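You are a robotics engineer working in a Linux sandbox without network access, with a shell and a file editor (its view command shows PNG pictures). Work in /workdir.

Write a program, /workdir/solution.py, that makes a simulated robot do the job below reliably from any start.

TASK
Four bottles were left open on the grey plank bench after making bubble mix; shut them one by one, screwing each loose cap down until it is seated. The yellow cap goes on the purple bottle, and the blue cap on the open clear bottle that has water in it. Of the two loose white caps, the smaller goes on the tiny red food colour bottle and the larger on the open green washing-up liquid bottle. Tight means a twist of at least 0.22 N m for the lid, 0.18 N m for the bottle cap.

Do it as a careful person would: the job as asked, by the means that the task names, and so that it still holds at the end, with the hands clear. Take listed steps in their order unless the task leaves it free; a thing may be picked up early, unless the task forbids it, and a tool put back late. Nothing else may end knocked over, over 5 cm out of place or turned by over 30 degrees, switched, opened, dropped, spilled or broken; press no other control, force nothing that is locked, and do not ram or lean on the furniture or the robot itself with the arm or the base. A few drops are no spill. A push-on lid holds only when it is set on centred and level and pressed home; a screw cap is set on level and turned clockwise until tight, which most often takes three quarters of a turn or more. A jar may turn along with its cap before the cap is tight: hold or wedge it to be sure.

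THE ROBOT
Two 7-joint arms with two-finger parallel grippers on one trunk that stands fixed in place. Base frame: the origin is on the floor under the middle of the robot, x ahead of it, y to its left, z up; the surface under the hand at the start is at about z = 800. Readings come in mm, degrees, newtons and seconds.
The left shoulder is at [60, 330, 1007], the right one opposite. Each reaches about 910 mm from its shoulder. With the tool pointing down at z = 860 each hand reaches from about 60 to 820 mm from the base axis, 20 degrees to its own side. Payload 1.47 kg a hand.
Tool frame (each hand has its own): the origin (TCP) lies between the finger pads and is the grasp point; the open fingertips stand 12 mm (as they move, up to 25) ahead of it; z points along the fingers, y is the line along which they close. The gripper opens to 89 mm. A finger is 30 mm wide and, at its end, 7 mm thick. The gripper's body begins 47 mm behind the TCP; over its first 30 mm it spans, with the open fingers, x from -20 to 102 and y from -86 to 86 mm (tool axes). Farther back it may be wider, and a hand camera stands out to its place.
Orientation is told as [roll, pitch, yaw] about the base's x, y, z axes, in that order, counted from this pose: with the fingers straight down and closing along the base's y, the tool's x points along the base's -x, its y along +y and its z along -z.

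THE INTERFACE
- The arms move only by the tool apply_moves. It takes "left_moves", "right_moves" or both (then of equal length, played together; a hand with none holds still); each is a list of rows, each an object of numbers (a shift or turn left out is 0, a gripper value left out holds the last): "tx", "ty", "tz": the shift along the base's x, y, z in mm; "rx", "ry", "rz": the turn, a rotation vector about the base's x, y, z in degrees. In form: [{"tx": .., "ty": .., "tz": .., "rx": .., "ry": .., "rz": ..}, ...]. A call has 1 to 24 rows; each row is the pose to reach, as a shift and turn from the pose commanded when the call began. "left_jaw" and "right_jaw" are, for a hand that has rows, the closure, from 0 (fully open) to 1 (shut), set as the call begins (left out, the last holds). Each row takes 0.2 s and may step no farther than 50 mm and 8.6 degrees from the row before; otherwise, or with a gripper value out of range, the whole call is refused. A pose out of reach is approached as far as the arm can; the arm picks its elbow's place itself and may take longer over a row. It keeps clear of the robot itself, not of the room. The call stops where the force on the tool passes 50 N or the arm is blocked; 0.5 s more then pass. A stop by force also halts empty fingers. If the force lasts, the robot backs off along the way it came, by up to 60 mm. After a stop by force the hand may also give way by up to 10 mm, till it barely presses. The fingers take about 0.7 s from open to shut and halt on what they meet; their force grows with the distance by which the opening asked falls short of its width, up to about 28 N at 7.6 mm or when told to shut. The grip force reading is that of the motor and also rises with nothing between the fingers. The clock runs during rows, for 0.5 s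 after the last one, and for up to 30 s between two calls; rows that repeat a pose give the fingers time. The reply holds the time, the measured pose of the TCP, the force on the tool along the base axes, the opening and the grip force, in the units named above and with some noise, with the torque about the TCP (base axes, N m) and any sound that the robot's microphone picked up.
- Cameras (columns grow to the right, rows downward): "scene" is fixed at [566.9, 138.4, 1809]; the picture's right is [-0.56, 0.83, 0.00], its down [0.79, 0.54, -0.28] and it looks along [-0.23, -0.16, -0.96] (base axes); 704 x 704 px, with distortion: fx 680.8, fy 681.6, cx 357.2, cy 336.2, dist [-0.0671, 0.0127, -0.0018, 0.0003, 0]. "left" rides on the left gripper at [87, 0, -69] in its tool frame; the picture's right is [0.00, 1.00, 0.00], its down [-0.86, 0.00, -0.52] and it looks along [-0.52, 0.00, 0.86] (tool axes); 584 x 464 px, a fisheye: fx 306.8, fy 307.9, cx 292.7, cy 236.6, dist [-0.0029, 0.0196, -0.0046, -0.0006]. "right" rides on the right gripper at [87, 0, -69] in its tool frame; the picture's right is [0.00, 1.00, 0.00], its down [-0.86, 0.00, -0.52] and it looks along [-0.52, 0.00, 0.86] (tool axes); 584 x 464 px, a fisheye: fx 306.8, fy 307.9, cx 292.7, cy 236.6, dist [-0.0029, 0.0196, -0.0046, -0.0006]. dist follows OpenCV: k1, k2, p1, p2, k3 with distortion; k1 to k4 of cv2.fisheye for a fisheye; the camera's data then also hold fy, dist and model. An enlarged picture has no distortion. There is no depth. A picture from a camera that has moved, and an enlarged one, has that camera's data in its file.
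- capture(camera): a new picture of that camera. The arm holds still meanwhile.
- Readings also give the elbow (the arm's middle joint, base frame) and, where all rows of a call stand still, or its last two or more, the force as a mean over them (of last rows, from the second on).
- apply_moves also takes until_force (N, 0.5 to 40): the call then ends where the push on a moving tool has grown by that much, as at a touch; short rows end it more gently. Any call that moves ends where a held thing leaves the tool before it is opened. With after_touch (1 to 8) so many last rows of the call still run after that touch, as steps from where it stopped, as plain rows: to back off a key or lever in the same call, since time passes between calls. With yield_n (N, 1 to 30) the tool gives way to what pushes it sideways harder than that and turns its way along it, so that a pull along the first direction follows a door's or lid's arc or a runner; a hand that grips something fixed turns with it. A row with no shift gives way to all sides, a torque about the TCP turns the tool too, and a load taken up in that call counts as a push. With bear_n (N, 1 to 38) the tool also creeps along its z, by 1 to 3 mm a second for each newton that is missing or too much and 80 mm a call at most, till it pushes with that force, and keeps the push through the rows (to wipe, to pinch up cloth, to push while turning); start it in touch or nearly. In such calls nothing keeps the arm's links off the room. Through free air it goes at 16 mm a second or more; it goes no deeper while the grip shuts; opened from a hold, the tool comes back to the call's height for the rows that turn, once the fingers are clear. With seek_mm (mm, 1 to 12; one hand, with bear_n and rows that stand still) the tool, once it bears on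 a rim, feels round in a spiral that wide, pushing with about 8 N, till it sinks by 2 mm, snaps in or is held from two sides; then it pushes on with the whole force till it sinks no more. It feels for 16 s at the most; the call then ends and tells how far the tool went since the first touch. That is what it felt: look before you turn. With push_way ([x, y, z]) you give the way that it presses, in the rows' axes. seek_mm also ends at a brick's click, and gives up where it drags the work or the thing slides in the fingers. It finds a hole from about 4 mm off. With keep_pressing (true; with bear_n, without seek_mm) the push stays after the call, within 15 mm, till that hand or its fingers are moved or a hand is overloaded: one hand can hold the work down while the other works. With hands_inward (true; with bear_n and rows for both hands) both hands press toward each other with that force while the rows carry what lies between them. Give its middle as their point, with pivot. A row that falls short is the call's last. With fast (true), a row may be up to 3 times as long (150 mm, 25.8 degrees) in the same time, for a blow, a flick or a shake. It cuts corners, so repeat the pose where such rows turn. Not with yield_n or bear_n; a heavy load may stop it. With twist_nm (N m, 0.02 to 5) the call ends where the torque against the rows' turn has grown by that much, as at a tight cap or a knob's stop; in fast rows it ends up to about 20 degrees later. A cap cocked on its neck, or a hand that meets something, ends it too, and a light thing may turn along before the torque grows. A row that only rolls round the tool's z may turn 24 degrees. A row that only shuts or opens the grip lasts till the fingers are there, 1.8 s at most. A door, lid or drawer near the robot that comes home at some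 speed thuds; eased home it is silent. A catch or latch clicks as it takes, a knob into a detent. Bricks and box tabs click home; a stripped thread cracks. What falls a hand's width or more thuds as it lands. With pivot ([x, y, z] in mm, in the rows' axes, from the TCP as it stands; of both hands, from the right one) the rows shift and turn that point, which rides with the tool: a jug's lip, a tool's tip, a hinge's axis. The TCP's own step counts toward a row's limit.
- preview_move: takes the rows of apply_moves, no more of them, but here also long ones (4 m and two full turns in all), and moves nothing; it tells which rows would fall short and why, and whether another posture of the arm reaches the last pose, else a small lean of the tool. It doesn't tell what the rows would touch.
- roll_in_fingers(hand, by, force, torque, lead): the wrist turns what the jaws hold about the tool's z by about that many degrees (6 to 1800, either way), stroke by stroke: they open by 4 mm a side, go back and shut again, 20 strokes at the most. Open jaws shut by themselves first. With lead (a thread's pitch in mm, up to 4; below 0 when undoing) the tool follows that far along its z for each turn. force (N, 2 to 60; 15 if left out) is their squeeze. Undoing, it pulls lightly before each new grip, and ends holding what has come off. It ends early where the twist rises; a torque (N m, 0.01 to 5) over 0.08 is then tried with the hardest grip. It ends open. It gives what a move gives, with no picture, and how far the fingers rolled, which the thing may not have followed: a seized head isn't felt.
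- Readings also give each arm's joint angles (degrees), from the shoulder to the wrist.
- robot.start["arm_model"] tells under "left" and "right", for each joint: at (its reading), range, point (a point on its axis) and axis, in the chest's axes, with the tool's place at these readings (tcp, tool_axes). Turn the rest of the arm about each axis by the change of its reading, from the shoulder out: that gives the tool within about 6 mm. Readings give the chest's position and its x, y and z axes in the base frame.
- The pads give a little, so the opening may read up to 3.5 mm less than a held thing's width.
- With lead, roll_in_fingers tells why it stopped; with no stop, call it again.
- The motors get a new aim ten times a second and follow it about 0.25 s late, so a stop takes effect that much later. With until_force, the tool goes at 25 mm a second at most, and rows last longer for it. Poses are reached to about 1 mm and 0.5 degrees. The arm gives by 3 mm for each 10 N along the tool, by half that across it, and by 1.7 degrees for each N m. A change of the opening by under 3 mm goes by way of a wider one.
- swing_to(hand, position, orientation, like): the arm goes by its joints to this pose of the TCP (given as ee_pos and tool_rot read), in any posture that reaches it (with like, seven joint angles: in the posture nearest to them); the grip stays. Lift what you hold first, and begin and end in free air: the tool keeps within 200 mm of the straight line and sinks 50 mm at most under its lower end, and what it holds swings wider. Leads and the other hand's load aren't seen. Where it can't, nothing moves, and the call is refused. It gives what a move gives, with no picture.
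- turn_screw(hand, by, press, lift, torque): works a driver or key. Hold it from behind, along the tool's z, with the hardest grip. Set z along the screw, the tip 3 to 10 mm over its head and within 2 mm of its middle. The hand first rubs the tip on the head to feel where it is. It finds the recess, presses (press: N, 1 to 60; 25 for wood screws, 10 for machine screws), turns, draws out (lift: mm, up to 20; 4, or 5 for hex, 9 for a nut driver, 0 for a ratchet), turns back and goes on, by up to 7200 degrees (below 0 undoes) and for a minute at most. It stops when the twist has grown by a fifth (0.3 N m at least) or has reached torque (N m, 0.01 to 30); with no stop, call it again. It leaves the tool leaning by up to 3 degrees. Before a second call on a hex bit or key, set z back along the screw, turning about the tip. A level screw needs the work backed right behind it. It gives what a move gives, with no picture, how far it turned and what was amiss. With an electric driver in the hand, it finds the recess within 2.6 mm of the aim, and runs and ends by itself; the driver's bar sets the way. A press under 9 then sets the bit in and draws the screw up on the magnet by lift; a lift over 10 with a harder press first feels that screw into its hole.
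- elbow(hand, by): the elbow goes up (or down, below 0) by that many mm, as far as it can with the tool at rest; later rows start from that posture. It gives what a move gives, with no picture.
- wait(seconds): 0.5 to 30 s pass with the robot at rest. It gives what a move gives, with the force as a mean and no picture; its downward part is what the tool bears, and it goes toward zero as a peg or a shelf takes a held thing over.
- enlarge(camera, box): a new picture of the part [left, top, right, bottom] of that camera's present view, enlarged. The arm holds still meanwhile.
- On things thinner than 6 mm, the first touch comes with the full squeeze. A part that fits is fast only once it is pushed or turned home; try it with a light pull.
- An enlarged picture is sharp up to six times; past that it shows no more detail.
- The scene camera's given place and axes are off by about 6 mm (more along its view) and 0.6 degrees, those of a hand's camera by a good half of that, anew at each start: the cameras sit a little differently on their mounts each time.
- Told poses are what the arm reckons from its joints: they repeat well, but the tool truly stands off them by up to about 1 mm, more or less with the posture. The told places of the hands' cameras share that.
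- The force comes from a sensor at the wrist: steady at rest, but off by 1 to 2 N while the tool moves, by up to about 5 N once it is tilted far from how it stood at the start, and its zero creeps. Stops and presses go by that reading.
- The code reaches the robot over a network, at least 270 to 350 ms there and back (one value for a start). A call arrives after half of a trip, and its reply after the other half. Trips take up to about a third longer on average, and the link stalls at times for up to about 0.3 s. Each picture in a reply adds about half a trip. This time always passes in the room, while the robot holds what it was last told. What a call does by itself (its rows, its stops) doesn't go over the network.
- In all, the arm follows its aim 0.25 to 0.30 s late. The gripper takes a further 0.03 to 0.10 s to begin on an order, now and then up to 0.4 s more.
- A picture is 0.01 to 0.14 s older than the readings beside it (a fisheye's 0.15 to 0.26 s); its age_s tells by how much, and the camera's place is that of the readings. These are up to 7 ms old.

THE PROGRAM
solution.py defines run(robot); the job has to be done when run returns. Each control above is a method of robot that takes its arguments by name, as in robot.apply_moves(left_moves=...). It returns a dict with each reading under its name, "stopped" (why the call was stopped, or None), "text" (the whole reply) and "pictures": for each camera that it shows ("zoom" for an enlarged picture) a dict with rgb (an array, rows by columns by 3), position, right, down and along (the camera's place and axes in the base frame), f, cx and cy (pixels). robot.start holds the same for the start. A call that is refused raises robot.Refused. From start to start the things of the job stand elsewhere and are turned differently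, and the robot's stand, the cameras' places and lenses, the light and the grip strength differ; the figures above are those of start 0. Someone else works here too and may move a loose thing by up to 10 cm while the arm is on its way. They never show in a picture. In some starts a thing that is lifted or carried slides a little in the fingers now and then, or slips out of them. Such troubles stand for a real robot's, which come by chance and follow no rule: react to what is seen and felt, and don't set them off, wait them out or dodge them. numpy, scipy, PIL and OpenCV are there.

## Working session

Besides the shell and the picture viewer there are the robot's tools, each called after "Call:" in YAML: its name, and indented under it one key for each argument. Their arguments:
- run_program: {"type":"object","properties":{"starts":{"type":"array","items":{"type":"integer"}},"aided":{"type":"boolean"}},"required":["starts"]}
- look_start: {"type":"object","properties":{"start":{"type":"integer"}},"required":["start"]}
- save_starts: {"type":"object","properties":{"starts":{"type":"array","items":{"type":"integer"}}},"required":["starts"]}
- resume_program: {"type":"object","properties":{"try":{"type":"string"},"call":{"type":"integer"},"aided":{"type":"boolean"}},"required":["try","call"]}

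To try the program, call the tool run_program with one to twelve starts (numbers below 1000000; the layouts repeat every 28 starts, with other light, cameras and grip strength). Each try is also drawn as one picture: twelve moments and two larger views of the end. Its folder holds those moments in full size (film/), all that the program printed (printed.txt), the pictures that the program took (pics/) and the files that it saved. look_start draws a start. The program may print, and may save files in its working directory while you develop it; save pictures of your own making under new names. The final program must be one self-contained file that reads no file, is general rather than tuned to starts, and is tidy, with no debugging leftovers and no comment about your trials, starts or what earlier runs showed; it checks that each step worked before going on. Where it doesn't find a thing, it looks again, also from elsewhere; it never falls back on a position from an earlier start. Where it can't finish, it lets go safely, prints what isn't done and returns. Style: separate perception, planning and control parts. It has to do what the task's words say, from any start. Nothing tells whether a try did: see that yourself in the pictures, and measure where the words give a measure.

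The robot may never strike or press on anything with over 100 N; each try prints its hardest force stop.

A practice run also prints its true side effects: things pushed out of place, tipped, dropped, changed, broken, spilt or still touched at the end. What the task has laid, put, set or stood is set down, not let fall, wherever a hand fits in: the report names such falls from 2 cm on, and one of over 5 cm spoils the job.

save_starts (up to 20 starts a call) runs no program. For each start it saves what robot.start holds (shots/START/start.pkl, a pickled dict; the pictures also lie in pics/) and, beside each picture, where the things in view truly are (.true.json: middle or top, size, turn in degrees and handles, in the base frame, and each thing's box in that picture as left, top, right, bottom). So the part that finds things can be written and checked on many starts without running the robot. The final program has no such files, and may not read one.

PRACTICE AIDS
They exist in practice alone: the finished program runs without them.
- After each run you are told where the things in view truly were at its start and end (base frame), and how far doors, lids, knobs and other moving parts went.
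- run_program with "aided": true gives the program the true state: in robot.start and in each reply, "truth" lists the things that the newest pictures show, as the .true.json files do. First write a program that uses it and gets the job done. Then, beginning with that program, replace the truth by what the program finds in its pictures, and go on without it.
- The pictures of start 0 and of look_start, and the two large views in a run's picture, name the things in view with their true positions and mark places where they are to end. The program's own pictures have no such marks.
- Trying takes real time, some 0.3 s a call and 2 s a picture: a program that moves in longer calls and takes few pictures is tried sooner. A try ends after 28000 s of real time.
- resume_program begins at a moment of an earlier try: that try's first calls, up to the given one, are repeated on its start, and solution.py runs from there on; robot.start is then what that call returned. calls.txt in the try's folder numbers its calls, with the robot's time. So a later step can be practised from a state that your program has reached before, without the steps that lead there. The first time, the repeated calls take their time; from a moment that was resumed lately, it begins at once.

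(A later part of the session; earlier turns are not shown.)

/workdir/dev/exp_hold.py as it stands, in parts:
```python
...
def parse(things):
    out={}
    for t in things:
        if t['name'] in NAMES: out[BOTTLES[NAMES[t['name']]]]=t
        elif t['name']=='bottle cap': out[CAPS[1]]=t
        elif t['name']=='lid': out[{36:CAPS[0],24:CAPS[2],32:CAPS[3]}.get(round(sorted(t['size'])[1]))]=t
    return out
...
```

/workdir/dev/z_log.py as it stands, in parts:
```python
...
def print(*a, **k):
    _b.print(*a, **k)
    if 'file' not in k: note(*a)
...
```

View /workdir/dev/seats_039.png

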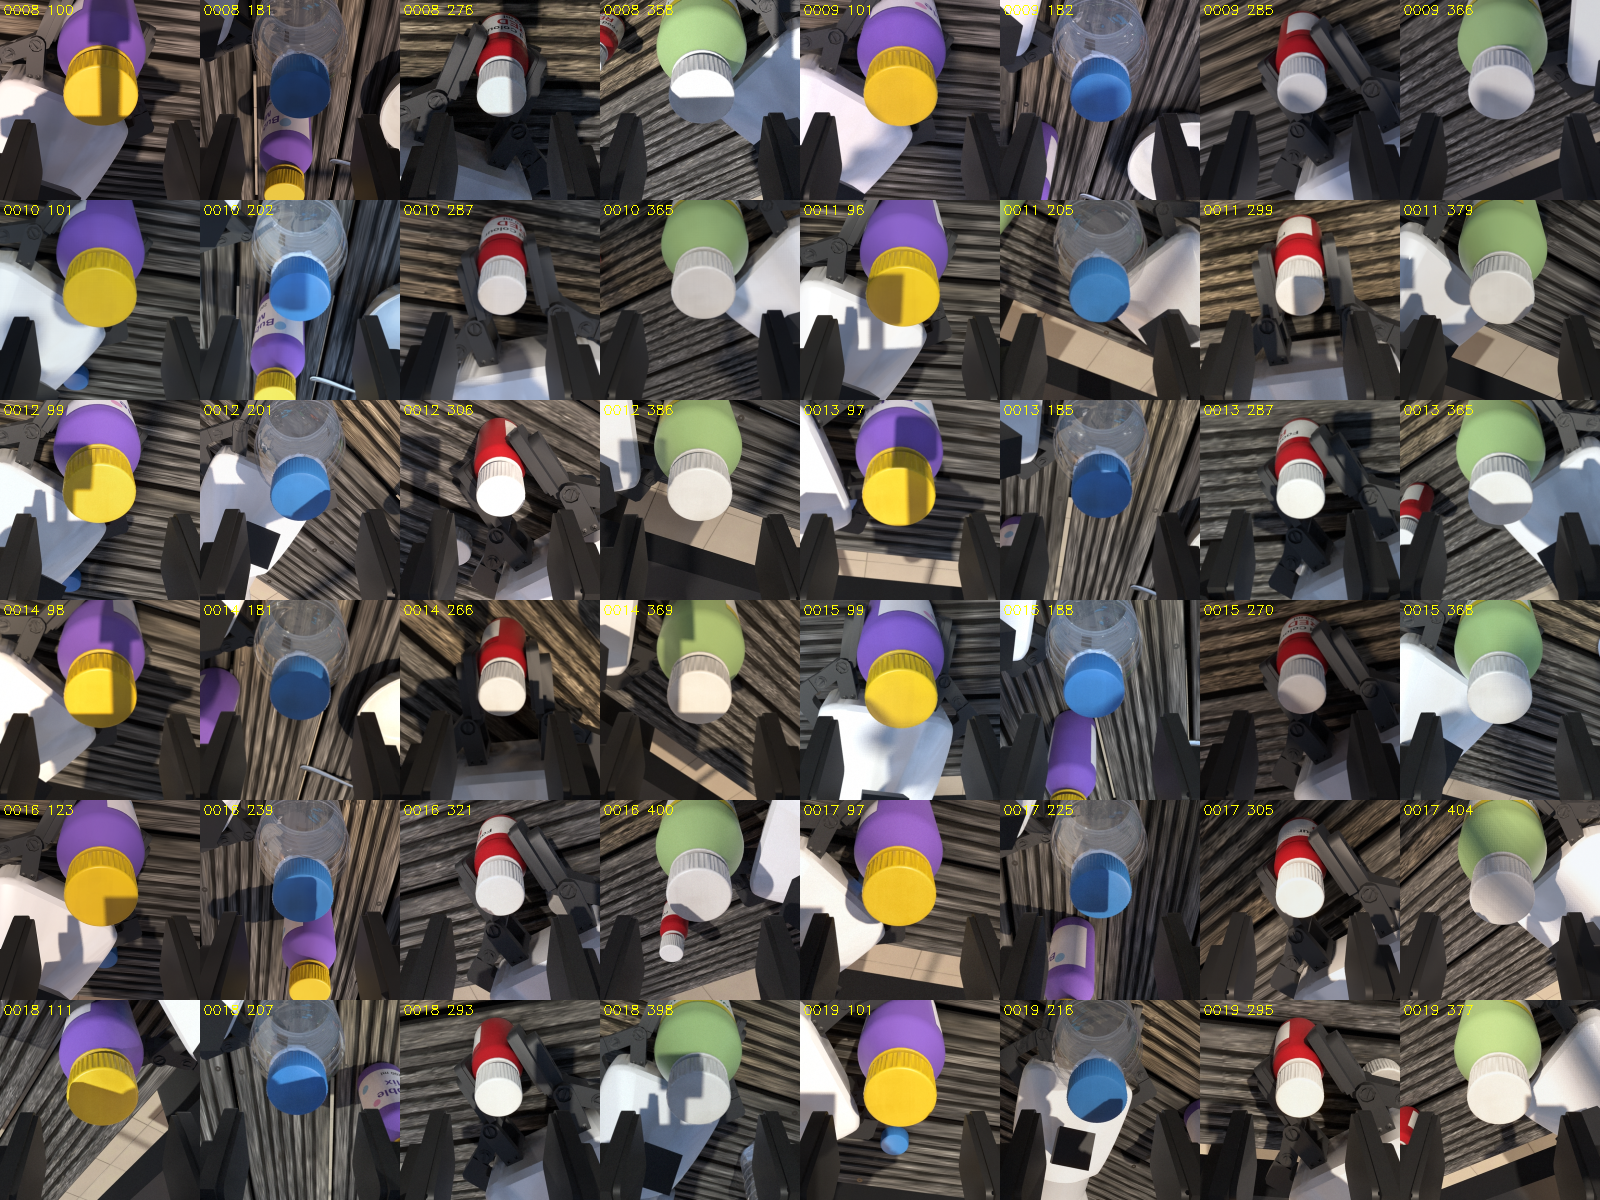

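View /workdir/dev/ends_039.png

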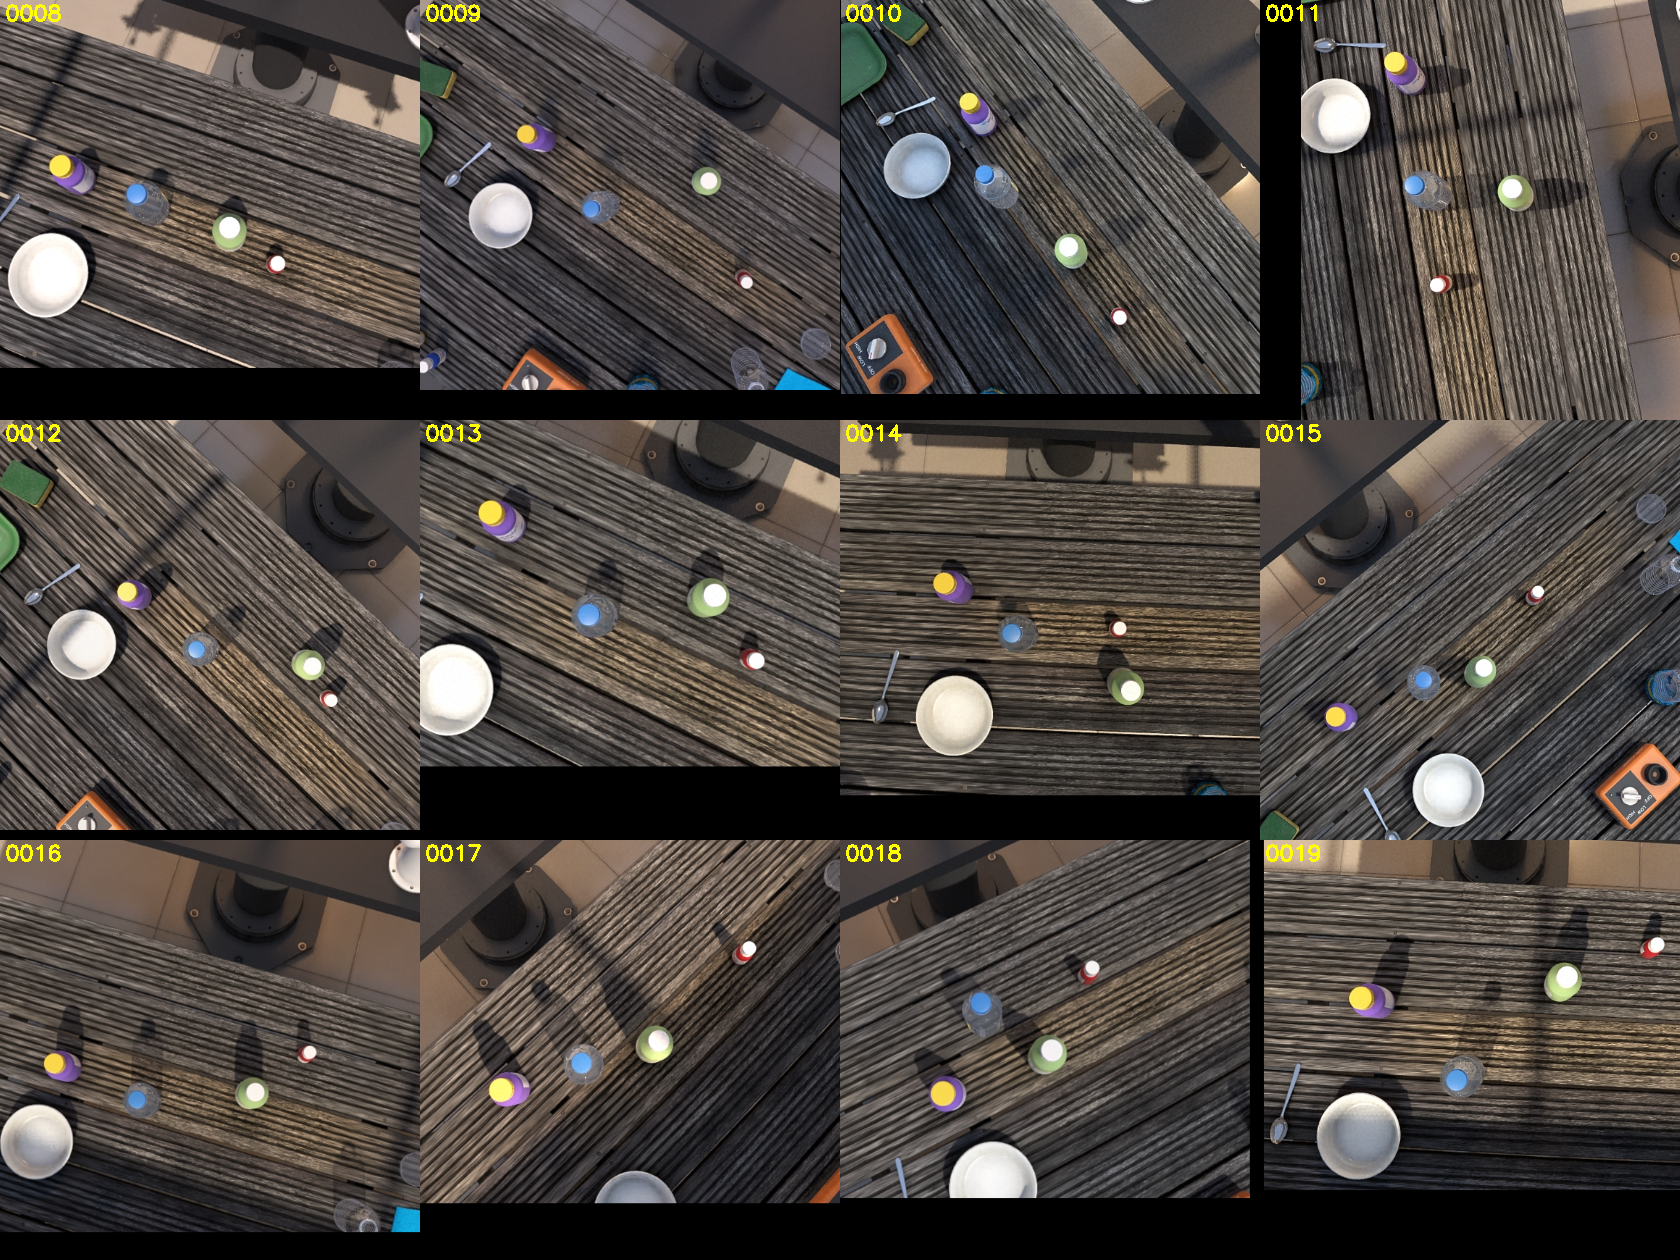

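```bash
cd /workdir && cmp solution.py dev/final_035.py && echo same; python -m pyflakes solution.py 2>&1 | head; grep -n "#" solution.py | grep -v "=====\|----" | cut -c1-170; python - <<'P'
import ast,re
s=open('/workdir/solution.py').read(); t=ast.parse(s)
names=[n.name for n in ast.walk(t) if isinstance(n,(ast.FunctionDef,ast.ClassDef))]+[x.id for n in t.body if isinstance(n,ast.Assign) for x in n.targets if isinstance(x,ast.Name)]
print('unused:',[n for n in names if len(re.findall(r'\b'+n+r'\b',s))<2])
P
grep -h Setback runs/03[579]_*/printed.txt; grep -ho "The .* twist of [0-9.]*" runs/03[579]_*/printed.txt | awk '{k=($2=="blue")?"blue":"lid"; v=$NF+0; if(!(k in lo)||v<lo[k])lo[k]=v; if(v>hi[k])hi[k]=v; n[k]++} END{for(k in lo)print k,n[k],lo[k],hi[k]}'
```

```text
same
python3.13: No module named pyflakes
20:# The things of the job
24:SEATED_RISE = 3.5         # the top of a tight cap stands this far above the mouth
25:LOOSE_RISE = 6.0          # and that of a cap that is only set on, this far
48:    shoulder: float       # height up to which the body keeps its full width
49:    rings: tuple          # depth below the mouth and radius of the round edges of its neck
50:    patch: tuple          # depth, inner and outer radius of the ring that shows its colour
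52:    tight: float          # twist at which its cap is tight, N m
53:    squeeze: float        # opening that is asked of the holding hand: soft bottles take no full grip
109:# Perception: finding round things in pictures, and learning how the cameras sit
112:BENCH_AREA = (np.array([590.0, 0.0]), np.array([330.0, 560.0]))      # middle and half size of a search
113:NUDGE = 115.0             # someone else may move a thing about this far
115:# Range of hue (degrees), range of saturation, least brightness.
126:# A pale face also has to stand out from what surrounds it: weights of red, green and blue, and by how much.
129:CLEAR_EDGES = 0.47        # the score from which a thing counts as seen by its edges alone
130:FAINT_EDGES = 0.3         # and that for a cap that the fingers feel, and shade
137:    circles: tuple        # height and radius of its round edges, and which part of them shows
138:    patch: tuple          # height, inner and outer radius and colour of a plain face
139:    least: float          # the score from which it counts as seen
140:    cap: Cap = None       # the cap, if that is what shows
310:    # round the near face, along one side, back over the far rim, and along the other side
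487:# Planning: arm model, clearances, and the choice of grips
491:TRAVEL_Z = 1045.0         # a hand pointing down clears every bottle at this height
492:SWING_Z = 1110.0          # height at which an arm changes its posture
493:CAP_GRIP = 13.0           # the TCP stands this far above the top of a gripped cap
494:LOOK_RISE = 82.0          # from this far above a mouth, the hand's camera sees it past the held cap
495:CARRY_LIFT = 10.0         # a bottle is carried this far above the bench
496:TWIST_LIMIT = 150.0       # a hand pointing down turns this far from facing away from its shoulder
497:MARGIN = 8.0              # least clearance that a plan keeps
498:TIPPING = (120.0, 30.0)   # the dip of the fingers before and after they tip a cap over
730:    heading: float            # the roomiest heading
731:    stroke: tuple             # first and last heading of the widest clockwise turn that is free
732:    views: tuple              # two headings far apart from which to look
733:    room: np.ndarray          # what the hand sweeps on its way down, as spheres
758:    route: list               # places of the bottle, from where it stands to where it is wanted
759:    posture: np.ndarray       # joint angles above the stand-off place
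760:    joints: np.ndarray        # joint angles at the end of the route
761:    body: np.ndarray          # the holding arm and hand there, as spheres
762:    sequel: object = None     # the plan for what happens there
779:        self.failures = []        # hand, thing and heading of the tries that went wrong
780:        self.overturned = {}      # the caps that do not lie upright, and which way their top faces
1090:# Control: moving one hand
1093:LEVEL = np.diag([-1.0, 1.0, -1.0])      # the tool's axes at orientation [0, 0, 0]
1263:# Control: keeping track of the things
1272:        self.places = {}          # the bottles, and the caps that lie on the bench
1273:        self.capped = {}          # the bottles that have their cap on, and how far it stands above the mouth
1274:        self.carried = None       # the cap that is in a hand
1275:        self.alarms = []          # the things that were missed on the way, and where
1276:        self.tours = Counter()    # how often the hands have gone looking for a thing in vain
1421:# Control: the job
1424:PITCH = 3.0               # lead of the threads
1425:# Degrees turned against resistance, and the extra twist (N m) asked by then: less, once a grip begins to slip.
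1427:LEAST_TURN = 150.0        # a cap that jams before it has turned this far is cocked, not tight
1428:PROBES = 30               # tries to find the neck with a cap
1429:PATIENCE = 9              # setbacks after which a bottle is given up
1439:        self.grips = {}           # the hands whose fingers are round a bottle
1440:        self.homes = {}           # where the things that were moved belong
1441:        self.turned = Counter()   # how far each bottle's cap has been screwed on
1442:        self.trying = None        # hand, thing and heading of the approach that is under way
1604:            # The camera looks aslant, so what it misjudges in height it misjudges sideways too.
unused: ['__post_init__']
Setback: swing_to was refused: it found no way there; nothing moved.
Setback: the blue cap does not go over the neck.
Setback: the small white cap does not sit level in the fingers.
Setback: the left hand was stopped: stopped in row 1 (left hand): the arm was blocked (arm near the other arm); the commanded pose is now the measured one.
Setback: the clear bottle is no longer seen at [ 507. -117.].
lid 108 0.29 0.7
blue 36 0.24 0.3
```

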